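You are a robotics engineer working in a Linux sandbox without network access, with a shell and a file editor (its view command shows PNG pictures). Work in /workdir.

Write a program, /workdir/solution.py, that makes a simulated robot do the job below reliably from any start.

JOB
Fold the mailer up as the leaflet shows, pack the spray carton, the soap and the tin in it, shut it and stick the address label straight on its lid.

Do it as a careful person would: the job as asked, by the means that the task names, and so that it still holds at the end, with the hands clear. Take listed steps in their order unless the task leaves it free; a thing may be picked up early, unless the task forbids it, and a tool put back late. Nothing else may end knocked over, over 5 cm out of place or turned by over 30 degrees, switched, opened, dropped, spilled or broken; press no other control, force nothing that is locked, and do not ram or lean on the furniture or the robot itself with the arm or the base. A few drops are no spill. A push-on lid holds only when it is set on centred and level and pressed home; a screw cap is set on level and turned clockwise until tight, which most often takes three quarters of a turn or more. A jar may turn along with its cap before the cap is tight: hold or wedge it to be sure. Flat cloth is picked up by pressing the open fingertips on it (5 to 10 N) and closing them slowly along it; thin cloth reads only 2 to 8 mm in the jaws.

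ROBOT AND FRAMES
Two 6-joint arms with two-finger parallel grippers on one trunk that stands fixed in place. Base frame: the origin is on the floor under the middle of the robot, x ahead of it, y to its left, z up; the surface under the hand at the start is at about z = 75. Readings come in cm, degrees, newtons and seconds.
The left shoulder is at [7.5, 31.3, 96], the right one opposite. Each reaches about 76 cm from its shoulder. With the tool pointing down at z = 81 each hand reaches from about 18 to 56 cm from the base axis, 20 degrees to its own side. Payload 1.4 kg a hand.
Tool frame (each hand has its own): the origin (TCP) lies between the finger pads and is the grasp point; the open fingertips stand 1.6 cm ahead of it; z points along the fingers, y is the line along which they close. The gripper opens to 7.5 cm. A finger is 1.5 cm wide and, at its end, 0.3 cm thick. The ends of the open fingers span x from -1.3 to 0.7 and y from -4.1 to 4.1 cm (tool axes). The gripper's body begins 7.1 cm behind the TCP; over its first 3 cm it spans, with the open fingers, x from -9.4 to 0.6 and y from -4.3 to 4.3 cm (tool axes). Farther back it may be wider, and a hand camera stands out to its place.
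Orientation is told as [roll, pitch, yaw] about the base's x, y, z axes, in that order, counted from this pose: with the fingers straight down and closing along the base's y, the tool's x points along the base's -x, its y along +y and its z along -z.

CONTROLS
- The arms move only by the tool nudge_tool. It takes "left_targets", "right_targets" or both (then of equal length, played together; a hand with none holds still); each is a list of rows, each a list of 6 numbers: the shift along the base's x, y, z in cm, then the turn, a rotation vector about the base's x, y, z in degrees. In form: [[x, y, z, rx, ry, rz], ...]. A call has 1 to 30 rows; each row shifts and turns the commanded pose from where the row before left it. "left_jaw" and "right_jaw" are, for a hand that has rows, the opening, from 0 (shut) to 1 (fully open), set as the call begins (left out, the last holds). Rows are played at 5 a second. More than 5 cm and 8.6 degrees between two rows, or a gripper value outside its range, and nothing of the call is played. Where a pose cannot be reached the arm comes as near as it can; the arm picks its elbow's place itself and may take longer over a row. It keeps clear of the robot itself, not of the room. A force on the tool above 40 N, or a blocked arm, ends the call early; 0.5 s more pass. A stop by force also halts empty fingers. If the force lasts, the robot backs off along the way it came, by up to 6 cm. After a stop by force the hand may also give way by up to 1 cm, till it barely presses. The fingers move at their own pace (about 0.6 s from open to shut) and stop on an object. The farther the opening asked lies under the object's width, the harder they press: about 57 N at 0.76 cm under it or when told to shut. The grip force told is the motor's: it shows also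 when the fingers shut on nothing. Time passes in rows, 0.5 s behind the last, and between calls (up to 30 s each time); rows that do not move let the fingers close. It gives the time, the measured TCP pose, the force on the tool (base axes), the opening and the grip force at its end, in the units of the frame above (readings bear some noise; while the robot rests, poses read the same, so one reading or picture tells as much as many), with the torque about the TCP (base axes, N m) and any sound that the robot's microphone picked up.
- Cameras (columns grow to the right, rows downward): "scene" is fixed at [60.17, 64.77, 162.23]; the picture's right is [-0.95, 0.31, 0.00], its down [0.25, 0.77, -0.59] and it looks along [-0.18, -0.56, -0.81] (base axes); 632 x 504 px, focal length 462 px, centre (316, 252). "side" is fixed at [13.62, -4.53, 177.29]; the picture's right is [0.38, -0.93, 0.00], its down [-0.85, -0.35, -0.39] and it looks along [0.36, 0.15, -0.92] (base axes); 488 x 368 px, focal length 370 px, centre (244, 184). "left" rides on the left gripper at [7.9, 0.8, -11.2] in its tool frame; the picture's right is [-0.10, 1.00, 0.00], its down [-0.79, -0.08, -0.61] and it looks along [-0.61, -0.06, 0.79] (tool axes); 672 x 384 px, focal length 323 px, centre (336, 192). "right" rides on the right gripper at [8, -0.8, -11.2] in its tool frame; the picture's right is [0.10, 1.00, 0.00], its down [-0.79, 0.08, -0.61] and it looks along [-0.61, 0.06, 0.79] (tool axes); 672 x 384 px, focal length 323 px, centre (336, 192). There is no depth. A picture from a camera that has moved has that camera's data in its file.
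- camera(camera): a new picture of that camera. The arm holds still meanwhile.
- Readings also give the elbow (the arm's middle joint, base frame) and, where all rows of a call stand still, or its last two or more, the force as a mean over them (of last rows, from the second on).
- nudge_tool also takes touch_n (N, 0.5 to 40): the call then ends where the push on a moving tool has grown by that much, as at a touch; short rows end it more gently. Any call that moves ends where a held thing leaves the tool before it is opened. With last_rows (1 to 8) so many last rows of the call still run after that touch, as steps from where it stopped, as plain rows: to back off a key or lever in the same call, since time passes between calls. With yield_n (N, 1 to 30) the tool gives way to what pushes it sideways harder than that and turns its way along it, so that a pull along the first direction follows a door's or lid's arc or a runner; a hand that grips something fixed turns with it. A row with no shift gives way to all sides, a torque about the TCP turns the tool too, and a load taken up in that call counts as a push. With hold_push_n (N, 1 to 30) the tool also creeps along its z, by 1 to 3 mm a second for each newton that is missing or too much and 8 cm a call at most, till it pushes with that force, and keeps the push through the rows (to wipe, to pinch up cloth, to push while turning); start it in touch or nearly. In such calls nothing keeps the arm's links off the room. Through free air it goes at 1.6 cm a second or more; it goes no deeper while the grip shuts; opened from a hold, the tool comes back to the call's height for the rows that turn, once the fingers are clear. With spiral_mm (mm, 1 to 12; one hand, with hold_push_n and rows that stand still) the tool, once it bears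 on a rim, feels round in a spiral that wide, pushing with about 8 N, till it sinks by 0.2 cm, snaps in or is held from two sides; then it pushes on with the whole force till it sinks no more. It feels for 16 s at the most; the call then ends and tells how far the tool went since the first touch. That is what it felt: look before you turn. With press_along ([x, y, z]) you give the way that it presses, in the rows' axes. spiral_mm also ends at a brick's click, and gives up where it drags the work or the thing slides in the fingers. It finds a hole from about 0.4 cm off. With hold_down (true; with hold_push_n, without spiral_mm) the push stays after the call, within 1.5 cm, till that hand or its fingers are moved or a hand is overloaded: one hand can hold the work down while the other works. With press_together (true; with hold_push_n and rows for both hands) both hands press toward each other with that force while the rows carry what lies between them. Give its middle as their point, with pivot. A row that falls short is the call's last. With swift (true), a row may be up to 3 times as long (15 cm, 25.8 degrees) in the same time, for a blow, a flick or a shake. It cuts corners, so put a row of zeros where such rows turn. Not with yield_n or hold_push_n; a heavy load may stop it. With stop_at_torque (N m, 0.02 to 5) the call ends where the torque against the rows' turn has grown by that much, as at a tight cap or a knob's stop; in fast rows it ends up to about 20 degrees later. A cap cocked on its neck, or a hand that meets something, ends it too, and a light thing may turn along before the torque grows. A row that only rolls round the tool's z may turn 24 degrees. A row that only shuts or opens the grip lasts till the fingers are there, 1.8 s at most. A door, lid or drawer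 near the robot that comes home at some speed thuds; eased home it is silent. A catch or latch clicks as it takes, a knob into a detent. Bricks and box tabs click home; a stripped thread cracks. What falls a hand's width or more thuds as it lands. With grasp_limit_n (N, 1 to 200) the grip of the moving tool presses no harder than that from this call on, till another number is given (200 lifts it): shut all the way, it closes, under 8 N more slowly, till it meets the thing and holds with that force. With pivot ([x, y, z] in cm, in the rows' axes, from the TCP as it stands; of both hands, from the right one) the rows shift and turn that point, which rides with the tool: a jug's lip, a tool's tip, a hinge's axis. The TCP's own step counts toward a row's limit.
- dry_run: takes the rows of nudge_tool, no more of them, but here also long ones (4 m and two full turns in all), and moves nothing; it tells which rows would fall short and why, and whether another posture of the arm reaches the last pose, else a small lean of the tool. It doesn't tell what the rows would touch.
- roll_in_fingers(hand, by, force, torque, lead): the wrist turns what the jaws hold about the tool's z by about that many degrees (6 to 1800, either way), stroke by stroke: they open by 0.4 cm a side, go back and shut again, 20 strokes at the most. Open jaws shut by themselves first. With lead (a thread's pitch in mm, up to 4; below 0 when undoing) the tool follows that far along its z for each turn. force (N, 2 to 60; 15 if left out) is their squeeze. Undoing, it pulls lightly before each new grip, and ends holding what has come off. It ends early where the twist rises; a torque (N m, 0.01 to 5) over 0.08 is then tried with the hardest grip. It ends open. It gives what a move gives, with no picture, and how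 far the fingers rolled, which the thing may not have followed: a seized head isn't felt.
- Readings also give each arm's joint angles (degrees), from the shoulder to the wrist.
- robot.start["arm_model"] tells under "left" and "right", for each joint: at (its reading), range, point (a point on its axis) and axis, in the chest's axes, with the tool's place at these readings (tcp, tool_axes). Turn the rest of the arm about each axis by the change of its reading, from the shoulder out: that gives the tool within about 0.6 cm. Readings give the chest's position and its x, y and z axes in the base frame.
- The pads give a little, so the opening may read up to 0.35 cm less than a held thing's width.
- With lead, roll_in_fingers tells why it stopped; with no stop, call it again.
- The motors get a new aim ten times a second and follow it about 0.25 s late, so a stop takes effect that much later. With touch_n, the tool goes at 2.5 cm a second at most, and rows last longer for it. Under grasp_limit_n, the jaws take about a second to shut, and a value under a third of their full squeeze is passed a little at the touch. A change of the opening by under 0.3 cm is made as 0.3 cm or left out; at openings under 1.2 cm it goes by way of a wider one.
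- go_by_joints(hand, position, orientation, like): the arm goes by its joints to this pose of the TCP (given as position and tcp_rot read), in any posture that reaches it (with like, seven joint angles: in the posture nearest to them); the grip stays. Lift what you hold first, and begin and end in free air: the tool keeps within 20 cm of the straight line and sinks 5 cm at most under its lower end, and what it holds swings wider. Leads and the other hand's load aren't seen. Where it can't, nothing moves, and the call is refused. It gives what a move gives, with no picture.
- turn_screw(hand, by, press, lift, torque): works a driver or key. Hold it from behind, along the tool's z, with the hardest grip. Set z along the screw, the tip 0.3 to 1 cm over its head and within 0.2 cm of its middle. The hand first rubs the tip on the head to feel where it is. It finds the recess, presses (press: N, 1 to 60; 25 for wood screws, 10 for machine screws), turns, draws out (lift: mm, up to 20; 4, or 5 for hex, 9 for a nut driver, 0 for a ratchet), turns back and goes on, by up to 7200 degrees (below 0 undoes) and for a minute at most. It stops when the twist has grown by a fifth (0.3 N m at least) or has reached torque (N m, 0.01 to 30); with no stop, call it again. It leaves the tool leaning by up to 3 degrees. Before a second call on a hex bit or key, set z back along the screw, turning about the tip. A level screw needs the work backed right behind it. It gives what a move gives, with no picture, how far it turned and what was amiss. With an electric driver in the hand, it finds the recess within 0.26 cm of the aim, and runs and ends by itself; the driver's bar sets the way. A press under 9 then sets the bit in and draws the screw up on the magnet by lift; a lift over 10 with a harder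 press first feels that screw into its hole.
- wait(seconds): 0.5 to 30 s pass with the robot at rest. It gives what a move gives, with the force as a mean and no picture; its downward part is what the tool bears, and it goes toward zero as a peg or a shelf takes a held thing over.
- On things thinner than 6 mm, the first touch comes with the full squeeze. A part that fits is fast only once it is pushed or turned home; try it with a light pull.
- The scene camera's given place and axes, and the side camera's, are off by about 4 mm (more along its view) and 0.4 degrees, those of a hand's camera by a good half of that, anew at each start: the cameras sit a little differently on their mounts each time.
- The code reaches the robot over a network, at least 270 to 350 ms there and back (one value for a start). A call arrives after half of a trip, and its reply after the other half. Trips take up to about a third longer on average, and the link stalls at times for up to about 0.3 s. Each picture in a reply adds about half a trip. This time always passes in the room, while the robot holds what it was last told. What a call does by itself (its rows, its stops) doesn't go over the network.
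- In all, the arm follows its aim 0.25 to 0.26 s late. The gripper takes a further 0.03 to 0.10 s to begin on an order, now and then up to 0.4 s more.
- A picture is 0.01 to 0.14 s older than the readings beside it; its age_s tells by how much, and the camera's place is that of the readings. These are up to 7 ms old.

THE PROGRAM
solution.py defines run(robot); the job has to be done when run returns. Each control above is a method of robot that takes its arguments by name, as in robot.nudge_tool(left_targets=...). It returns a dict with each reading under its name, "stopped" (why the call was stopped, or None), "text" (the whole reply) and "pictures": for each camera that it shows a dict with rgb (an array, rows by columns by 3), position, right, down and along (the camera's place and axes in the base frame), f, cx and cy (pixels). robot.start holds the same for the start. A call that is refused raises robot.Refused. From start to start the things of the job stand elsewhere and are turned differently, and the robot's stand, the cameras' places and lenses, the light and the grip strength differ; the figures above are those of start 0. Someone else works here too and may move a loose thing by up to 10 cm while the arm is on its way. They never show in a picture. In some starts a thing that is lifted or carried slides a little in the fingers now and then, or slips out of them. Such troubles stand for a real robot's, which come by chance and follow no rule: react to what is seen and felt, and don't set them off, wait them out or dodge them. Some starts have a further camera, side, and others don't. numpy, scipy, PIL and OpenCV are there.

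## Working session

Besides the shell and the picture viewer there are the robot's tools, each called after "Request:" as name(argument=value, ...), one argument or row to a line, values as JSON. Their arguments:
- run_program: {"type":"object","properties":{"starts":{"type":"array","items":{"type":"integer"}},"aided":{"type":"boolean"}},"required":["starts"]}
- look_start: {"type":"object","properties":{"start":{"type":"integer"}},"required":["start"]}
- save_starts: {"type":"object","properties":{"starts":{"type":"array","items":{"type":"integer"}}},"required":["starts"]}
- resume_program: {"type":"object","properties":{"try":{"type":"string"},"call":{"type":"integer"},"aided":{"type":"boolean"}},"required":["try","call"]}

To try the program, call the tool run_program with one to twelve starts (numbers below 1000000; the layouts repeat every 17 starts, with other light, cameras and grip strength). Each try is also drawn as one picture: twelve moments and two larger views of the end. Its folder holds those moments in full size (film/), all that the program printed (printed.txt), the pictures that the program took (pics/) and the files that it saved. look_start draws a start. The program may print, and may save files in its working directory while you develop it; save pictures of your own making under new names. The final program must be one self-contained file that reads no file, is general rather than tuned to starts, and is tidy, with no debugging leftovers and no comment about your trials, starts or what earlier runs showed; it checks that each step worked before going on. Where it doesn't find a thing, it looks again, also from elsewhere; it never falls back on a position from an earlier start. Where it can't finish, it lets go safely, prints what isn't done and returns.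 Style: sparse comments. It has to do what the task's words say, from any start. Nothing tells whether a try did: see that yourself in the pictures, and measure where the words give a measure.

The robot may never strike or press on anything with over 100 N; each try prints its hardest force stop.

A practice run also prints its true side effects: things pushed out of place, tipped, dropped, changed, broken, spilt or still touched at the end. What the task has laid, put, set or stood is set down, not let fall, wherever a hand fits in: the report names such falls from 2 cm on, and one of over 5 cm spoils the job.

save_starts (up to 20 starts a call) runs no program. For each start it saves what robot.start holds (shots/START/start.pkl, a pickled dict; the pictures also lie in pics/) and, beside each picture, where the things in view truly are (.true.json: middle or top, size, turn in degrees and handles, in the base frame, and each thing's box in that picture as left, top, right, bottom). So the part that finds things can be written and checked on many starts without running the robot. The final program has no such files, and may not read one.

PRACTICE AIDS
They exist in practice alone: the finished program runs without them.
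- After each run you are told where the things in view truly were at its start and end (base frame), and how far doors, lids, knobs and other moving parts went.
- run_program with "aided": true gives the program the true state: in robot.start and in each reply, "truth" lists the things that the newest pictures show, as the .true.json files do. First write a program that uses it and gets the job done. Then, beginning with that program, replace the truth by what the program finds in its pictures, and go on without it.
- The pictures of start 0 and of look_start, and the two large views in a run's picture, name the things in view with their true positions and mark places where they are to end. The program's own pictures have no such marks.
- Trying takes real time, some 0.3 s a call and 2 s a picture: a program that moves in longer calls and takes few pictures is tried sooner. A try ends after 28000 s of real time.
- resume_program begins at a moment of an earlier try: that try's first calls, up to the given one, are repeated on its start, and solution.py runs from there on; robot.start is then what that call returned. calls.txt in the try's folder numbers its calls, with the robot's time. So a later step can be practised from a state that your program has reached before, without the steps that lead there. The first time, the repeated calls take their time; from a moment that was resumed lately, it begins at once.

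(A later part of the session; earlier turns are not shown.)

```bash
cd /workdir; cat dev/src/d_look.py dev/src/h_job.py dev/h.py dev/dry2.py
```

```text
def hand_points(p,R,gap):
    share=np.linspace(0,1,7)[:,None,None,None]
    return p+np.vstack([(part[:,None]*share+part*(1-share)).reshape(-1,3) for part in hand_parts(gap)])@R.T
def distance(points,blocks):
    """The least distance of points from blocks, each given by its axes, middle and half sizes."""
    return min([np.linalg.norm(np.maximum(np.abs((points-c)@R)-half,0),axis=-1).min() for R,c,half in blocks],default=99.)
def blocks_of(body):
    if isinstance(body,Mailer):
        return [(R,t+R@(corners.max(0)+corners.min(0))/2,np.ptp(corners,axis=0)/2+.15*Z) for corners,R,t,_ in body.faces()]
    R,c=body.axes(),body.origin(); half=vec(*body.size)/2
    if isinstance(body,Label): return [(R,c+R@vec(4.3,0,3.75),vec(6,5.9,3.8)),(R,c+7.4*Z,vec(4,3,.2))]
    return [(R,c+half[2]*Z,half)]
def footprint(body):
    return np.vstack([c+rim_points(rectangle(*2*half[:2]),1)[0]@R.T for R,c,half in blocks_of(body) if half[:2].min()>.3])*[1,1,0]+TABLE*Z
def reaching(side,p,yaw=0,least=5):
    """A hand pointing down at p, leaning back toward its shoulder as far as the distance asks."""
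    out=vec(p[0]-6,p[1]-30*side,0); lean=np.interp(norm(out)+.5*max(p[2]-TABLE-8,0),[30,45,56,65],[least,max(least,9),27,46])
    return spin(unit(np.cross(out,Z)),lean)@tool(yaw)

class Watcher(Rig):
    """Keeps track of the mailer and of the other things on the table."""
    def survey(s):
        """Find the flat mailer, calibrate arms and cameras on its outline, then find all else."""
        spread=dict(x=3,y=3,yaw=8); s.firm=set()
        for _ in range(3):
            s.frame(0,0,0)
            s.play({HAND[side]:[(vec(25,5+24*side,19),tool(-20*side))] for side in SIDES},jaw=0,step=4,turn=8)
            views=s.look(*s.fixed,*s.arms)
            mailer=fit(search(Mailer(x=38.,y=5.),views,21,54,3),views,spread,(4,3,2,1.5,1,.6,.4),True)
            x,y=np.clip(mailer['x'],32,42),np.clip(mailer['y'],-8,16)
            for u,v,z,yaw,du,out in ((31-x,None,20,0,15,0),(3,22,15,-85,0,15),(7,15,13,-35,20,25),(-2,15,13,60,10,25),(-4,10,12,0,25,10)):
                s.play({HAND[side]:[(vec(x+u,y+v*side if v else 38*side,z),tool(yaw*side,du,-out*side))] for side in SIDES},step=4,turn=8)
                views+=s.look(*s.arms)
            mailer=fit(mailer,views,spread,(2.5,2,1.5,1,.6,.4,.3),True)
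            if mailer.support[1]>.85: break
            for bias in s.bias.values(): bias[:]=0
        else: raise Failed('the flat mailer was not found')
        for arm in s.arms.values(): arm.goal=arm.fk(arm.q)[:2]
        s.adopt(mailer); s.things={}
        for kind in GOODS+(Label,): s.find(kind,views)
        s.measure_table(Plan(views,0))
    def adopt(s,mailer): s.mailer=mailer; s.frame(mailer['x'],mailer['y'],mailer['yaw'])
    def measure_table(s,plan):
        """Find the table's front and side edges, and the foot of the leaflet that stands at its back."""
        known=np.zeros(plan.seen.shape,'u1')
        for R,c,half in sum(map(blocks_of,[s.mailer,*s.things.values()]),[]):
            cv2.fillPoly(known,[np.int32(plan.cell(c+rectangle(*2*half[:2]+2)@R.T)[:,::-1])],1)
        open_=plan.seen&(known==0); warm=warmth(plan.rgb); middle=np.s_[50:100,70:210]
        wood=np.where(open_,np.sign(warm-.5*np.median(warm[middle][open_[middle]])),0)
        front=np.cumsum(wood[:70,70:210].sum(1)).argmin(); across=np.cumsum(wood[front+4:front+80].sum(0))
        back=np.cumsum(cv2.blur(wood[90:140],(15,1)),0).argmax(0)+90
        s.edge=plan.CORNER[0]+plan.CELL*front; s.width=plan.CORNER[1]+plan.CELL*vec(across[:100].argmin(),170+across[170:].argmax())
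        s.foot=plan.CORNER[0]+plan.CELL*np.percentile(back[128:176],30)
    def find(s,kind,views,near=None):
        """Find a thing in the pictures; failing that, look for it from elsewhere."""
        for x,y in ((31,38),(42,28),(30,16),(40,44),(30,-16),(31,-38),(None,None)):
            plan=Plan(views,kind.size[2]); options=[plan.spot(kind)]+([plan.spot(kind,near)] if near is not None else [])
            for thing,likeness in options[::-1]:
                if likeness<.4: continue
                thing=fit(thing,views,dict(x=1,y=1,yaw=10),(1,.7,.5,.3,.3))
                if thing.support[0]>25 and thing.support[1]>.5: s.things[kind]=thing; return thing
            if x is None: raise Failed(f'the {kind.name} was not found')
            side=kind.side*int(np.sign(y)); h=HAND[side]; p=vec(x,kind.side*y,TABLE+20)
            s.go(h,(s.aim(h)[0]*[1,1,0]+18*Z,None),(s.local(p),s.axes.T@reaching(side,p,0,12)),step=4,turn=8)
            views=views[-4:]+s.look(h,*s.fixed)
    def locate(s,expected={},hands=HAND.values()):
        """Measure the mailer's place and creases, and move the frame to it.

        expected gives the creases that were just worked: an angle, or the least, likeliest and greatest.
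        """
        views=s.look(*s.fixed,*hands); guess=s.mailer.posed({k:np.median(a) for k,a in expected.items()})
        spread=dict(x=1.5,y=1.5,yaw=5,**{}); spread.update({k:1 if k in s.firm else 10 if k in expected else 4 for k in guess.pose if k in CUT})
        def agreement(mailer): return sum(v.agreement(mailer) for v in views)
        def refine(mailer):
            for v in views: v.error[:]=0; v.place()
            mailer=fit(mailer,views,spread); spans={k:a for k,a in expected.items() if np.ndim(a)}
            for k,(least,likely,greatest) in spans.items():
                angles=[mailer[k],*np.arange(least,greatest+1,6.)]
                mailer=max((mailer.posed({k:a}) for a in angles),key=lambda m:agreement(m)-.03*abs(m[k]-likely))
            return fit(mailer,views,spread,(.8,.5,.3)) if spans else mailer
        mailer=refine(guess)
        if mailer.support[1]<.7: mailer=max(mailer,refine(search(guess,views,12,22.5)),key=agreement)
        s.adopt(mailer)
        return mailer
    def park(s,*sides):
        """Lift hands clear, to where their cameras overlook the mailer."""
        ways={}
        for side in sides or SIDES:
            p=s.aim(HAND[side])[0]; spot=s.origin+vec(-6,22*side,18); spot[0]=np.clip(spot[0],25,36)
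            ways[HAND[side]]=[vec(*p[:2],max(p[2],12)),(s.local(spot),s.axes.T@reaching(side,spot,-15*side))]
        s.play(ways,step=4,turn=8)
    def obstacles(s,*but):
        leaning=spin(Y,30); leaflet=(leaning,vec(s.foot,10,TABLE)+leaning@vec(5,0,15),vec(5,30,20))
        shelf=(np.eye(3),vec(0,0,TABLE),vec(15.5,70,11.5))
        return [leaflet,shelf]+[b for body in (s.mailer,*s.things.values()) if type(body) not in but for b in blocks_of(body)]
    def room(s,h,p,R,gap,blocks):
        """How far a hand would stay from the blocks in a pose of the base frame; below zero if it cannot get there."""
        try: s.arms[h].solve(p,R)
        except Unreachable: return -1.
        return distance(hand_points(p,R,gap),blocks)
class Job(Closer):
    def steps(s): return [('survey',)]
"""Dev harness: builds /tmp/main.py from dev/src, logs, checkpoints, resumes."""
import sys,os,glob,pickle,copy,re,types,json,time,traceback,numpy as np
np.set_printoptions(precision=2,suppress=True,linewidth=170)
def source(): return '\n'.join(open(f).read() for f in sorted(glob.glob('/workdir/dev/src/*.py')))
M=types.ModuleType('main'); sys.modules['main']=M
for f in sorted(glob.glob('/workdir/dev/src/*.py')): exec(compile(open(f).read(),f,'exec'),M.__dict__)
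NAMES={'front wall':'front','back wall':'back','lid':'lid','tuck flap':'tuck'}
for w,sg in(('left',1),('right',-1)):
    for a,b in(('front ear','front ear'),('back ear','back ear'),('lid wing','wing'),('outer wall','outer'),('wall top','top'),('inner wall','inner')): NAMES[f'{w} {a}']=(b,sg)
def short(k): return k if isinstance(k,str) else 'lr'[k[1]<0]+''.join(w[0] for w in k[0].split()[:-1])+k[0].split()[-1][:3]
def true_pose(T):
    if 'mailer' not in T: return {}
    m=T['mailer']; p=dict(x=m['centre'][0],y=m['centre'][1],yaw=M.wrap(m['yaw']+90))
    for n,t in T.items():
        if 'now' in t and n[7:] in NAMES: p[NAMES[n[7:]]]=t['now']
    return p
class Spy:
    def __init__(s,robot,n=0):
        s.robot=robot; s.n=n; s.T={}; s.age={}; s.shown={}; s.f=open('o.txt','w'); s.log=[]; s.start=robot.start; s.Refused=robot.Refused; s.take(robot.start,True); s.t0=time.time(); s.tp=0
    def say(s,*a): print(*a,file=s.f); s.f.flush()
    def take(s,r,first=False):
        extra=[l[:170] for l in r['text'].split('\n') if not re.match(r't:|taken|left_|right_|chest|truth|stops so far|.*joints allow',l)]
        if extra and not first: s.say('   !!',s.n,extra)
        for t in r.get('truth') or []: s.T[t['name']]=t; s.age[t['name']]=s.n
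        s.t=r.get('t',getattr(s,'t',0)); return r
    def __getattr__(s,name):
        def call(**k):
            t=time.time(); r=getattr(s.robot,name)(**k); s.n+=1; s.tp+=(time.time()-t)*(name=='camera'); return s.take(r)
        return call
    def changes(s):
        p=true_pose(s.T); new={short(k):round(v) for k,v in p.items() if k not in('x','y','yaw')}
        if p: new['@']=(p['x'],p['y'],round(p['yaw']),s.T['mailer']['tilt'])
        out=' '.join(f'{k}={v}' for k,v in sorted(new.items()) if v!=s.shown.get(k,0)); s.shown=new
        return out
def line():
    return [f.lineno for f in traceback.extract_stack() if '/src/' in f.filename and 'c_rig' not in f.filename][-1:]
def light(g): return types.SimpleNamespace(arms=copy.deepcopy(g.arms),bias=copy.deepcopy(g.bias),last={k:v for k,v in g.last.items() if k not in('pictures','text','truth')})
_play,_grip,_View=M.Rig.play,M.Rig.grip,M.View.__init__
def play(g,ways,*a,**k):
    ok=_play(g,ways,*a,**k); spy=g.robot
    if isinstance(spy,Spy):
        c=spy.changes()
        for h in ways:
            spy.say(f'#{spy.n} L{line()[0] if line() else 0}',h[0],np.round(g.aim(h)[0],1),'e',np.round(g.tip(h)-g.aim(h)[0],1),'F',np.round(g.axes.T@g.last[h+'_wrist_force']).astype(int),'g',g.gap(h),'|',c); c=''
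    return ok
def grip(g,h,*a,**k):
    r=_grip(g,h,*a,**k)
    if isinstance(g.robot,Spy): g.robot.say(f'#{g.robot.n} grip',h[0],r,g.last[h+'_grip_force'],g.robot.changes())
    return r
def view(v,name,picture,g):
    _View(v,name,picture,g); spy=getattr(g,'robot',None)
    if isinstance(spy,Spy): v.n=spy.n; spy.log.append(dict(n=spy.n,name=name,pic={k:x for k,x in picture.items() if k!='rgb'},rig=light(g),T=dict(spy.T),age=dict(spy.age),mailer=copy.deepcopy(getattr(g,'mailer',None))))
M.Rig.play,M.Rig.grip,M.View.__init__=play,grip,view
def folder(run): return glob.glob(f'/workdir/runs/{int(run):03d}_*')[0]
def load_log(d):
    L=pickle.load(open(d+'/log.pkl','rb')); fs=sorted((f for f in glob.glob(d+'/pics/*.png')),key=lambda f:int(os.path.basename(f).split('_')[0]))
    for e,f in zip(L,fs[len(fs)-len(L):]): e['file']=f; assert e['name'] in f
    return L
def load_view(dirname,e,bias=None):
    import cv2
    rig=e['rig']; rig.gap=lambda h:rig.last[h+'_finger_gap']
    if bias is not None: rig.bias=bias
    for h,a in rig.arms.items(): a.bias=rig.bias[h]; sg=1 if h=='left' else -1; a.lean,a.middle=M.vec(.2*sg,-.9,0),M.vec(38,15*sg,85)
    v=M.View(e['name'],dict(e['pic'],rgb=cv2.imread(e['file'])[...,::-1]),rig); v.n=e['n']
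    return v
def drive(robot,run=None,call=0,stop=None,steps=None):
    spy=Spy(robot,call); marks={}; first=0
    if run:
        first,g,spy.T=pickle.load(open(folder(run)+'/hist.pkl','rb'))[call]; g.robot=spy
    else: g=M.Job(spy)
    def mark(i):
        c=copy.copy(g); c.robot=None; c.views=None; c.last={k:v for k,v in g.last.items() if k!='pictures'}; marks[spy.n]=copy.deepcopy((i,c,spy.T))
    try:
        L=steps or g.steps()[first:]
        for i,(name,*args) in enumerate(L):
            if name==stop: break
            mark(first+i); spy.say('==',name,args,'after call',spy.n,'t',round(spy.t),'real',round(time.time()-spy.t0),'pics',round(spy.tp))
            (getattr(g,name) if isinstance(name,str) else lambda *a:name(g,*a))(*args)
        else: i+=1
        mark(first+i); spy.say('== end after call',spy.n,'t',round(spy.t),'real',round(time.time()-spy.t0),'pics',round(spy.tp))
    except Exception: spy.say(traceback.format_exc()[-700:])
    finally: pickle.dump(spy.log,open('log.pkl','wb')); pickle.dump(marks,open('hist.pkl','wb'))
class Fake:
    class Refused(Exception): pass
    def __init__(s,n):
        s.start=pickle.load(open(f'/workdir/shots/{n}/start.pkl','rb')); s.n=n
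        s.T={t['name']:t for f in glob.glob(f'/workdir/shots/{n}/pics/*.true.json') for t in json.load(open(f))['things']}
        s.r=dict(s.start,text='t:',stopped=None); s.arm={h:M.Arm(s.start,h) for h in('left','right')}
    def nudge_tool(s,**k):
        r=s.r=dict(s.r)
        for h,a in s.arm.items():
            p,R=a.read(r); p=p-R@M.TIP; q=np.array(r[h+'_joint angles'])[M.JOINTS]
            for d in k.get(h+'_targets',[]): p=p+d[:3]; R=M.rotmat(d[3:])@R; q=a.ik(p+R@M.TIP,R,q,0,False)[0]
            r[h+'_position']=p; r[h+'_tcp_rot']=M.Rotation.from_matrix(R@M.DOWN).as_euler('xyz',degrees=True); r[h+'_joint angles']=np.insert(q,2,0)
            if h+'_jaw' in k: r[h+'_finger_gap']=7.5*k[h+'_jaw']
        return r
    def camera(s,camera): return dict(s.r,pictures=s.start['pictures'])
    def wait(s,seconds): return s.r
import sys; sys.path.insert(0,'/workdir/dev')
from h import *
from main import *
def fake(n,at=None,record=None):
    f=Fake(n); g=Job(f); p=true_pose(f.T); g.firm=set(); g.foot=80; g.edge=17; g.width=(-52,52); g.things={}
    for k in GOODS+(Label,):
        t=f.T[k.name]; g.things[k]=k(x=t['centre'][0],y=t['centre'][1],yaw=t['yaw']+90*(k==Label))
    g.adopt(Mailer(x=p['x'],y=p['y'],yaw=p['yaw']) if at is None else Mailer(x=at[0],y=at[1]))
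    g.locate=lambda expected={},hands=None:g.adopt(g.mailer.posed({k:np.median(a) for k,a in expected.items()})) or g.mailer
    g.look=lambda *a:[]; g.find=lambda kind,*a,**k:g.things[kind]
    send=g.send
    def snd(**k): r=send(**k); g.heard+='click'; return r
    g.send=snd; perform=g.perform
    def perf(plans,options,*a):
        if record:
            for h,P in plans.items():
                for p,R,F in P[::2]+P[-1:]: record(g,h,p,R,F,7.5*options.get(h+'_jaw',g.gap(h)/7.5))
        return perform(plans,options,*a)
    g.perform=perf; g.play({HAND[s]:[(g.local(vec(27,5+25*s,93)),tool(0))] for s in SIDES})
    return g
FOLD=[('raise_flaps',1),('raise_flaps',-1),('fold_front',),('raise_back',),('bar_walls',),('roll_wall',-1),('unbar',),('roll_wall',1)]
def where(): return [f'{f.name}:{f.lineno}' for f in traceback.extract_stack() if '/src/' in f.filename and 'c_rig' not in f.filename][-1]
def attempt(g,L):
    for name,*a in L:
        try: getattr(g,name)(*a)
        except Failed as e: return f'{name}{a} '+[f'{f.name}:{f.lineno}' for f in traceback.extract_tb(e.__traceback__) if '/src/' in f.filename and 'c_rig' not in f.filename and 'a_base' not in f.filename and f.name!='hover'][-1]+f' {e}'
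    return 'ok'
```

```bash
cd /workdir; cat dev/src/e_fold.py dev/src/f_shut.py
```

```text
def torque(angle,length):
    """What it takes to bend a fresh crease, in N cm."""
    return .03*length*min(angle,13+.43*(angle-13))

class Flap:
    """Poses for raising a flat panel with the outer finger, which pushes on its cut edge and then on its underside."""
    GAP=5
    def __init__(s,u,v,depth): s.side,s.hinge,s.depth=int(np.sign(v)),vec(u,v,.15),depth
    def at(s,angle,radius,tilt=8,along=0,across=0,lift=0,down=0):
        out=s.side*Y; Q,T=spin(s.side*X,angle),spin(s.side*X,-tilt)
        return s.hinge+Q@(out*radius+(lift-.15)*Z)-T@out*s.GAP/2,T@tool(0,6),Q@(across*Z-along*out)-down*Z

def on_front(side,inward,v,radius=4.3,push=(0,0),out=30):
    """A pose with the jaws across the front wall while that leans out a little."""
    return vec(-5.64,side*v,.15)+spin(Y,-11)@vec(inward,0,radius),tool(-90*side,11,-out*side),vec(push[0],push[1]*side,0)
def on_back_ear(side,wall,du,down=0,back=0):
    R=tool(0,du)
    return vec(5.64,9.4*side,.15)+spin(Y,-wall)@vec(4.4,0,3.2)-R[:,2]*back,R,-down*Z
def on_inner_wall(outer,top,inner,along):
    """The v and z of a point on the outer face of the inner side wall."""
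    def way(angle): return vec(cosd(angle),sind(angle))
    return vec(9.83,.15)+6.9*way(outer)+.68*way(outer+top)+along*way(outer+top+inner)+.2*way(outer+top+inner-90)
def astride(side,z,down=0,out=0): return vec(3,9.5*side,z),tool(0,45),vec(0,out*side,-down)

class Folder(Watcher):
    """Makes the open box out of the flat mailer."""
    def hover(s,h,*way,**options): return s.go(h,*way,step=3.5,turn=8,free=True,**options)
    def press(s,h,p,R,force):
        s.hover(h,(p-10*R[:,2],R),p+1.4*Z,jaw=0); s.go(h,p,(p,None,-force*Z),step=.7)
    def withdraw(s,h,by=9):
        p,R=s.aim(h); s.go(h,p,p-R[:,2]*by)
    def bear_down(s,h,force): s.go(h,(*s.aim(h),-force*Z))
    def drag(s,goal):
        """Slide the flat mailer under two fingertips."""
        for _ in range(3):
            shift,turn=s.local(vec(*goal,TABLE)),-s.mailer['yaw']
            if norm(shift)<.9 and abs(turn)<2.5: return
            early=s.axes.T@Y*max(goal[1]-s.mailer['y'],0)
            def at(side,t,push=0):
                def spot(t): return rz(turn*t)@vec(0,13.5*side,.3)+shift*t+early*(min(2*t,1)-t)
                return spot(t),s.axes.T@reaching(side,s.world(spot(t)),0,3),push*(.35*unit(spot(t)-spot(t-.01))-Z)
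            s.play({HAND[side]:[(at(side,0)[0]+z*Z,at(side,0)[1]) for z in (11,5)] for side in SIDES},jaw=0,step=3.5,turn=8,free=True)
            was=s.origin; s.locate()
            if norm(s.origin-was)>1.5: continue
            s.play({HAND[side]:[at(side,0)[0]+1.3*Z,at(side,0),(*at(side,0)[:2],-8*Z)] for side in SIDES},step=.9)
            s.play({HAND[side]:[at(side,t,8) for t in np.linspace(0,1,9)[1:]] for side in SIDES},step=1,turn=3,still=1)
            s.play({HAND[side]:[at(side,1),at(side,1)[0]+11*Z] for side in SIDES})
            s.locate(dict(x=goal[0],y=goal[1],yaw=0))
        if norm(s.local(vec(*goal,TABLE)))>2.5 or abs(s.mailer['yaw'])>6: raise Failed('the mailer would not slide')
    def pick_edge(s,flap):
        """Catch a flat panel's cut edge on a fingertip, by friction."""
        h,r=HAND[flap.side],flap.depth
        for _ in range(4):
            s.hover(h,flap.at(0,r+1.1,lift=8),jaw=flap.GAP); s.locate(hands=[h])
            s.hover(h,flap.at(0,r+1.1,lift=3),flap.at(0,r+1.1,lift=1.2))
            s.go(h,flap.at(0,r+1.1,down=4),flap.at(0,r-.2,along=3.5,down=4),flap.at(0,r,along=8.5,down=4),step=.5,still=1)
            s.go(h,flap.at(0,r,along=8.5,down=2),flap.at(0,r,along=8.5),flap.at(8,r,along=8.5,across=1),step=.2)
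            if (s.tip(h)-s.aim(h)[0])[1]*flap.side>-2.2: return
            s.go(h,flap.at(0,r,lift=2.5))
    def raise_flaps(s,side):
        """Bend up the end of a side panel, so that a finger fits under it later, and fold the back ear."""
        h,other=HAND[side],HAND[-side]; inner,top,ear=('inner',side),('top',side),('back ear',side)
        def raised(): return s.mailer[inner]+s.mailer[top]>12
        for _ in range(4):
            if raised() and s.mailer[ear]>72: return
            s.press(other,vec(7,-3.5*side,.3),tool(0,20,30*side),20)
            if not raised():
                flap=Flap(1,17.1*side,6.9); r=flap.depth; s.pick_edge(flap)
                s.go(h,*[flap.at(a,r,along=9,across=1.5) for a in (20,30,40,50,60)],step=.8)
                s.go(h,flap.at(45,r,along=2),flap.at(30,r+1),flap.at(35,r+3),step=1.5)
                s.mailer.pose.update({inner:20,top:5})
            if s.mailer[ear]<=72:
                flap=Flap(8.5,9.48*side,5.12); r=flap.depth
                if s.mailer[ear]<9:
                    s.pick_edge(flap); s.go(h,*[flap.at(a,r,along=9,across=1.5) for a in (18,28,38)],step=.6)
                    s.go(h,flap.at(25,r,along=3),flap.at(15,r+1),step=1)
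                else: s.hover(h,flap.at(0,r+1.5,15,lift=9),flap.at(15,r+1),jaw=flap.GAP)
                s.go(h,flap.at(3,r+1.3,28),flap.at(0,r+.8,30,down=1),step=1)
                s.go(h,flap.at(0,r-.6,30,2,down=1),flap.at(15,r-1,30,2,1),*[flap.at(a,3.8,30,1,torque(a,6.3)/3.8) for a in (30,45,65)],step=.7)
                over=[flap.at(a,3.8,np.interp(a,[90,150],[28,18]),0,torque(a,6.3)/3.8,-.15) for a in np.linspace(80,172,8)]
                s.go(h,*over,flap.at(176,3.8,18,0,12,-.15),step=1.2,still=3)
                s.go(h,*[flap.at(a,r,20) for a,r in ((172,3.8),(150,3.8),(120,4),(90,4.5),(80,8))],step=1.5)
            s.withdraw(other); s.park(); s.locate({inner:(0,20,36),ear:(0,90,102)})
        raise Failed('the flaps did not stay up')
    def raise_front(s):
        """Tip the mailer by a back ear, take the front wall from below, stand it up and crease it."""
        h,other,v='right','left',-5.5
        def finger(p,du,out,gap,force=ZERO):
            R=tool(90,du,out); return vec(*p)-R[:,1]*gap/2,R,force
        def wall(angle,radius,out,du,share,along=0):
            Q=spin(Y,angle); return finger(vec(-5.64,v,.15)+Q@vec(-radius,0,-.2),du,out,5,Q@vec(along*share,0,share*torque(angle,19)/radius))
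        R=tool(0,24); ear=vec(10.24,9.48+3.6*cosd(s.mailer['back ear',1]),3.75)+R[:,2]; hinge=vec(12.53,0,.15)
        def tipped(angle): return hinge+spin(Y,angle)@(ear-hinge),spin(Y,angle)@R
        s.hover(other,(ear-9*R[:,2],R),ear-4*R[:,2],jaw=4); s.go(other,ear,step=1.5,free=True); s.grip(other,0,30)
        s.go(other,tipped(7),tipped(15),step=1,turn=3,still=1)
        s.hover(h,finger((-12.9,v,13),5,15,7.5),finger((-12.9,v,8),15,15,7.5),jaw=7.5)
        s.go(h,finger((-12.8,v,4.7),20,15,7.5),finger((-10.9,v,3.8),20,15,7.5),step=1)
        s.play({h:[s.aim(h)],other:[tipped(15),tipped(8)]},jaw={h:0},step=.5,turn=2,grasp_limit_n=30)
        s.grip(h,0,30); s.grip(other,3); s.withdraw(other,6)
        s.go(h,finger((-5.64,v,5.6),0,25,0),step=1,turn=4); s.go(h,finger((-5.64,v,3.2),0,25,0),step=1)
        s.locate({'front':88}); s.press(other,vec(1.5,5,.3),tool(-90,0,-30),18); s.locate()
        s.go(h,wall(85,3.6,28,3,.3),wall(80,5.9,30,12,.6,-3),jaw=5,brace=other,step=1)
        s.go(h,*[wall(a,5.7,30,10,1.1) for a in (90,105,118,127)],brace=other,step=1); s.wait(20)
        s.go(h,*[wall(a,5.7,30,10,share) for a,share in ((115,.7),(100,.3),(80,0))],on_front(-1,0,4.5),brace=other,step=1.5)
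        s.grip(h,0,40); s.withdraw(other,10); s.go(h,s.aim(h),(*s.aim(h),-10*Z))
    def fold_front_ear(s,side):
        """Sweep a front ear round and pinch it flat on the wall, which the other hand holds."""
        h,other=HAND[side],HAND[-side]
        def finger(inward,v,gap=5.4,radius=4.3,push=(0,0)): return on_front(side,inward-gap/2,v,radius,push,34)
        s.hover(h,finger(-2.2,16,radius=11),jaw=5.4); s.locate({'front':79}); s.hover(h,finger(-2.2,13.5))
        s.go(h,*[finger(n,v,push=F) for n,v,F in ((0,13.5,(.5,0)),(2,13.1,(1.5,-.5)),(3.3,11.9,(1.5,-1)),(3.4,10.2,(.5,-2)))],step=1,brace=other)
        s.go(h,finger(3.3,9.8,4.2,push=(0,-2)),finger(3.3,7.8,4.2,push=(0,-3)),jaw=4.2,step=.7,brace=other,grasp_limit_n=200)
        s.go(h,finger(.1,7,0),jaw=0,step=.3,brace=other,grasp_limit_n=30); s.grip(h,0,30); s.bear_down(h,10)
        s.mailer.pose['front ear',side]=168
    def leave_front(s,side):
        h=HAND[side]; v=abs(s.aim(h)[0][1])
        s.go(h,on_front(side,0,v),on_front(side,1,v),jaw=4.2,step=.4,grasp_limit_n=200)
        s.go(h,on_front(side,1,v+1,8.5),on_front(side,1,v+3,12))
    def fold_front(s):
        s.raise_front(); s.fold_front_ear(1); s.leave_front(-1); s.fold_front_ear(-1); s.leave_front(1)
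        s.locate({('front ear',1):92}); s.press('left',vec(1,5,.3),tool(-90,0,-30),18); s.leave_front(-1); s.withdraw('left',10); s.park()
        s.locate({'front':(30,68,90),**{('front ear',side):(0,90,108) for side in SIDES}})
    def take_back_ear(s,side,wall,du):
        h=HAND[side]; s.hover(h,on_back_ear(side,wall,du+3,back=8),on_back_ear(side,wall,du+1,back=3),jaw=4)
        s.go(h,on_back_ear(side,wall,du),step=1.5,free=True); s.grip(h,0,40)
    def raise_back(s):
        """Turn the back wall up by its ears, hand over hand, and push the mailer to where the side walls are rolled."""
        h,other='right','left'
        s.take_back_ear(1,0,2); s.go(other,*[on_back_ear(1,a,a+2,4) for a in (10,20,30,40,50)],turn=5,still=1)
        s.locate({'back':48,'lid':-3}); s.take_back_ear(-1,48,6)
        s.grip(other,4); s.go(other,on_back_ear(1,50,50,back=4),(vec(-3,14,14),tool(0,30,-10)))
        s.go(h,*[on_back_ear(-1,a,a-42,down) for a,down in ((58,4),(70,5),(82,7),(90,10),(96,12))],turn=5,still=1)
        p,R=s.aim(h); shift=s.axes.T@X*(41.5-s.mailer['x'])
        s.go(h,(p,R,-5*Z),(p+shift,R,2*unit(shift)-5*Z),(p+shift,R,-12*Z),step=.7,still=1)
        s.mailer.pose['x']=41.5
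    def bar_walls(s):
        """Hold front and back wall upright between the left hand's open fingers, which rest on the ears."""
        h,other='left','right'; R=tool(-90,0,-45)
        def at(u,z,force=ZERO): return vec(u,4,z-.45),R,force
        s.go(h,(vec(-7,15,15),tool(0,20,-30)),jaw=5.6,step=3,turn=8); s.locate({'back':90,'lid':0,'front':s.mailer['front']})
        a=s.mailer['front']; u,z=-2.74+2.6*sind(a)-6.56*cosd(a),.15+6.56*sind(a)+2.6*cosd(a)
        s.go(h,(vec(-5,10,14),tool(-70,10,-35)),at(u,11),at(u,z+1.2),step=3,turn=8,free=True)
        s.go(h,at(u,z+.1),at(u,z,vec(1,0,-4)),at(u+.8,z-.1,vec(3,0,-6)),at(-.3,6.7,vec(2,0,-10)),at(-.4,6.7,-22*Z),step=.4,still=1)
        p=s.aim(other)[0]; s.go(other,p,step=.7); s.grip(other,3); s.go(other,p+vec(-2,0,5),(p+vec(-2,-7,9),tool(0,20,20)))
        s.go(h,at(-.5,6.7,vec(-2.5,0,-20)),jaw=6.8,still=2); s.locate({'front':87,'back':87})
    def unbar(s):
        p=s.aim('left')[0]
        s.go('left',p,p+vec(-.3,0,1.5),p+vec(-4,0,4),(vec(-6,10,14),tool(-70,10,-35)),(vec(-7,15,15),tool(0,20,-30)),step=3,turn=8)
        s.locate()
    def roll_wall(s,side):
        """Lift a side panel, roll it over the ears and pinch it down till its tabs click into the base."""
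        h=HAND[side]
        def finger(at,out,gap=0,push=(0,0),u=-.5,du=25):
            R=tool(0,du,-out*side); return vec(u,at[0]*side,at[1])+R[:,1]*side*gap/2,R,vec(0,push[0]*side,push[1])
        def under(angles,out): return finger(on_inner_wall(*angles,6.6)+vec(.6,0)-2*vec(sind(out-14),cosd(out-14)),out)
        s.hover(h,finger((26,9),30),finger((26,1.2),38),jaw=0)
        s.go(h,finger((23.2,.7),38),under((13,6,22),38),under((30,12,26),32),finger(on_inner_wall(45,16,30,4.7),25),finger(on_inner_wall(60,25,32,4.7),20),step=1.2)
        s.go(h,finger(on_inner_wall(68,14,52,4.9),20,7.5),jaw=7.5,step=.6,grasp_limit_n=200)
        s.go(h,finger((6,9.6),17,7.5,(-1,-1)),finger((4.7,7.6),15,7.5,(0,-2)),step=1)
        s.go(h,finger((4.9,5.6),8,5.8,(0,-2)),jaw=5.8,step=.5); s.go(h,finger((5.6,4.4),3,4.6,(0,-2)),jaw=4.6,step=.5)
        s.go(h,finger((6.3,3.6),0,3.8,(0,-1),3,45),jaw=3.8,step=.8,turn=5)
        s.go(h,astride(side,3.2),jaw=0,step=.3,grasp_limit_n=7,still=3); s.grip(h,0,7)
        s.seat_wall(side)
        creases={(name,side):90 for name in ('outer','top','inner','front ear','back ear')}
        s.mailer.pose.update(creases,front=90,back=90); s.firm|={*creases,'front','back'}
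    def seat_wall(s,side):
        """With the palm on the wall's top, work the jaws till the tabs are heard to go home."""
        h=HAND[side]; arm=s.arms[h]; arm.contact=vec(.5,0,-8.7); s.heard=''
        s.go(h,astride(side,1.8,3),step=.5,still=1); z=s.tip(h)[2]
        for _ in range(5):
            s.go(h,astride(side,z,2),still=1); s.grip(h,0); s.go(h,astride(side,z,20,4),still=1)
            s.go(h,astride(side,z,np.clip(47-s.last[h+'_wrist_force'][2],15,32),4),still=1)
            for _ in range(3):
                home='click' in s.heard; s.grip(h,1.3); s.grip(h,0)
                if home: break
            if 'click' in s.heard: break
        s.grip(h,1.3); s.go(h,astride(side,z,8)); s.grip(h,0,30); arm.contact=ZERO
        if 'click' not in s.heard: raise Failed('the tabs did not click home')
    def carry(s,goal):
        """Slide the box by its side walls, which both hands hold, and let go."""
        shift,turn=s.local(vec(*goal,TABLE)),-s.mailer['yaw']; held={h:s.tip(h) for h in s.arms}
        s.play({h:[(rz(turn*t)@p+shift*t,rz(turn*t)@tool(0,45),-2*Z) for t in np.linspace(0,1,5)] for h,p in held.items()},step=1,turn=3,still=1)
        s.adopt(s.mailer.posed(dict(x=goal[0],y=goal[1],yaw=0)))
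        s.play({h:[s.aim(h)] for h in s.arms},jaw=2.6,still=2,grasp_limit_n=200)
        s.play({h:[s.aim(h)[0]+vec(-2,0,3),(s.aim(h)[0]+vec(-4,0,8),tool(0,35)),(vec(-5,14*side,13),tool(0,20))] for side,h in HAND.items()})
        s.park(); s.locate()
def on_lid(lid,tuck,along,v,off=.2):
    """A point off the outside of the lid (along below 0) or of its tuck flap, counted from the crease between them."""
    corner=vec(5.64,v,7.04)+spin(Y,-lid)@Z*10.97
    return corner+spin(Y,-lid-(tuck if along>0 else 0))@vec(off,0,along)

class Closer(Folder):
    """Folds the lid's flaps and shuts it."""
    def hold_lid(s,side):
        h=HAND[side]; R=tool(-90*side,0,-52*side); p=vec(5.64,3.4*side,16.8)
        s.hover(h,(vec(3,20*side,19),R),vec(5.64,11*side,19.5),jaw=5); s.go(h,vec(5.64,6*side,18.7),p,step=1.5,free=True)
        s.grip(h,0); s.bear_down(h,6)
    def leave_lid(s,side):
        h=HAND[side]; s.go(h,s.aim(h)); s.grip(h,4.7); s.go(h,vec(5.64,6*side,18.7),vec(5.64,11*side,19.5),vec(7,19*side,19))
    def fold_wing(s,side):
        """Sweep a wing round with one finger and squeeze it toward the lid, which the other hand holds."""
        h,other=HAND[side],HAND[-side]; R=tool(-90*side,0,-55*side); r=4.2
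        def finger(angle,gap=4.7,share=1,radius=r):
            Q=rz(side*angle); force=Q@X*-share*torque(max(angle,0),10)/radius*vec(angle<90,1,0)
            return vec(5.64,8.7*side,13.6)+Q@vec(.2,radius*side,0)+X*gap/2,R,force
        s.hover(h,finger(-12,radius=10),finger(-20),jaw=4.7)
        s.go(h,*[finger(a) for a in (0,20,40,60,80,100,115)],step=.8,still=1,brace=other)
        for a in (138,163):
            gap=r*sind(a)-.2*cosd(a)+.15; s.go(h,finger(a,gap),jaw=gap,step=.6,still=1,brace=other)
        s.go(h,finger(163,7.5,0)[0]-X*(7.5-gap),jaw=7.5,step=1,brace=other,still=1)
        s.go(h,s.aim(h)[0]+9*side*Y,vec(3,18*side,18)); s.mailer.pose['wing',side]=87
    def fold_wings(s):
        s.hold_lid(-1); s.locate(); s.fold_wing(1); s.locate(); s.hold_lid(1); s.leave_lid(-1); s.locate(); s.fold_wing(-1); s.leave_lid(1)
        s.park(); s.locate({('wing',side):(0,87,105) for side in SIDES})
    def crease_tuck(s):
        """Pinch the tuck flap and turn it down, bending the lid back, while the other hand holds the front wall."""
        h,other='right','left'; spot=vec(-5.64,5.5,5.6)
        def pinch(lid,tuck,share=1,back=0):
            R=tool(90,lid+tuck,40); force=(torque(tuck,16.6)+torque(-lid,17.4))/11*share
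            return on_lid(lid,tuck,4.5,-2,0)-R[:,2]*back,R,spin(Y,-lid)@X*force
        s.hover(other,(vec(-5,17,15),tool(-90,0,-45)),spot+vec(0,2,5),jaw=4); s.go(other,spot,step=1.5,free=True); s.grip(other,0); s.bear_down(other,8)
        s.locate(); s.hover(h,(vec(3,-17,22),pinch(0,15)[1]),pinch(0,4,0,6),jaw=4.5); s.go(h,pinch(0,0),step=1.5); s.grip(h,0)
        s.go(h,*[pinch(0,a) for a in range(10,71,10)],turn=5,still=1,brace=other)
        for a in (15,30,45): s.go(h,pinch(7-a,71+a),pinch(-a,78+a),step=.7,still=1,brace=other)
        s.wait(15)
        s.go(h,*[pinch(*step) for step in ((-32,108,.6),(-18,92,.3),(-5,76,0),(5,71,-.2))],step=.8,turn=5,still=1,brace=other)
        s.grip(h,3); s.go(h,pinch(3,71,0,4),(vec(-3,-6,24),tool(90,35,25)))
        s.go(other,s.aim(other)); s.grip(other,3.5); s.go(other,spot+vec(0,1,4),vec(-5,17,13))
        s.park(1); s.locate({'lid':(-30,-12,12),'tuck':(0,74,96)})
    def shut(s):
        """Bring the lid down with the tuck flap drawn in between the right hand's fingers, then press it home with the left."""
        h,other,v='right','left',-4
        def finger(lid,tuck,gap,du=0,down=0):
            R=tool(90,du,35); force=spin(Y,-lid)@X*-torque(lid+12,17.4)/7*(gap<5)-down*Z
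            return on_lid(lid,tuck,4.2,v)-R[:,1]*gap/2,R,force
        def above(du,gap,off):
            R=tool(90,du,35); return on_lid(66,0,-3.5,v,off)+R[:,1]*gap/2,R
        def pressing(lid,force=0,off=.2): return on_lid(lid,0,-3,6,off),tool(-90,0,-35),spin(Y,-lid)@X*-force
        p,R,_=finger(s.mailer['lid'],s.mailer['tuck'],5.6,5); s.hover(h,(p+2.5*Z,R),p+Z,jaw=5.6)
        for lid,tuck,down in ((-5,82,1),(3,92,2),(12,103,3)): s.go(h,finger(lid,tuck,5.6,0,down),step=.7,still=1)
        s.go(h,finger(22,120,4.4,0,1),jaw=4.4,step=.6,still=1)
        s.go(h,*[finger(lid,120,4.4,lid-25,1) for lid in (30,40,50,57,66)],step=.6,turn=3,still=1)
        s.locate({'lid':68,'tuck':112},[other])
        s.hover(other,pressing(66,0,5),pressing(66,0,1.5),jaw=0); s.go(other,pressing(68,3),step=.5,still=1)
        s.go(h,above(5,5,.7),jaw=5,turn=4,still=1); s.go(h,above(0,6,5),(vec(-3,-20,15),tool(70,0,35)),jaw=6)
        for lid,force in ((77,4),(86,5),(90,10),(90,18)): s.go(other,pressing(lid,force),step=.5,still=1)
        s.wait(15); s.go(other,pressing(90),pressing(90,0,6))
        s.mailer.pose['tuck']=88; s.park(); s.locate({'lid':(42,90,90)})
```

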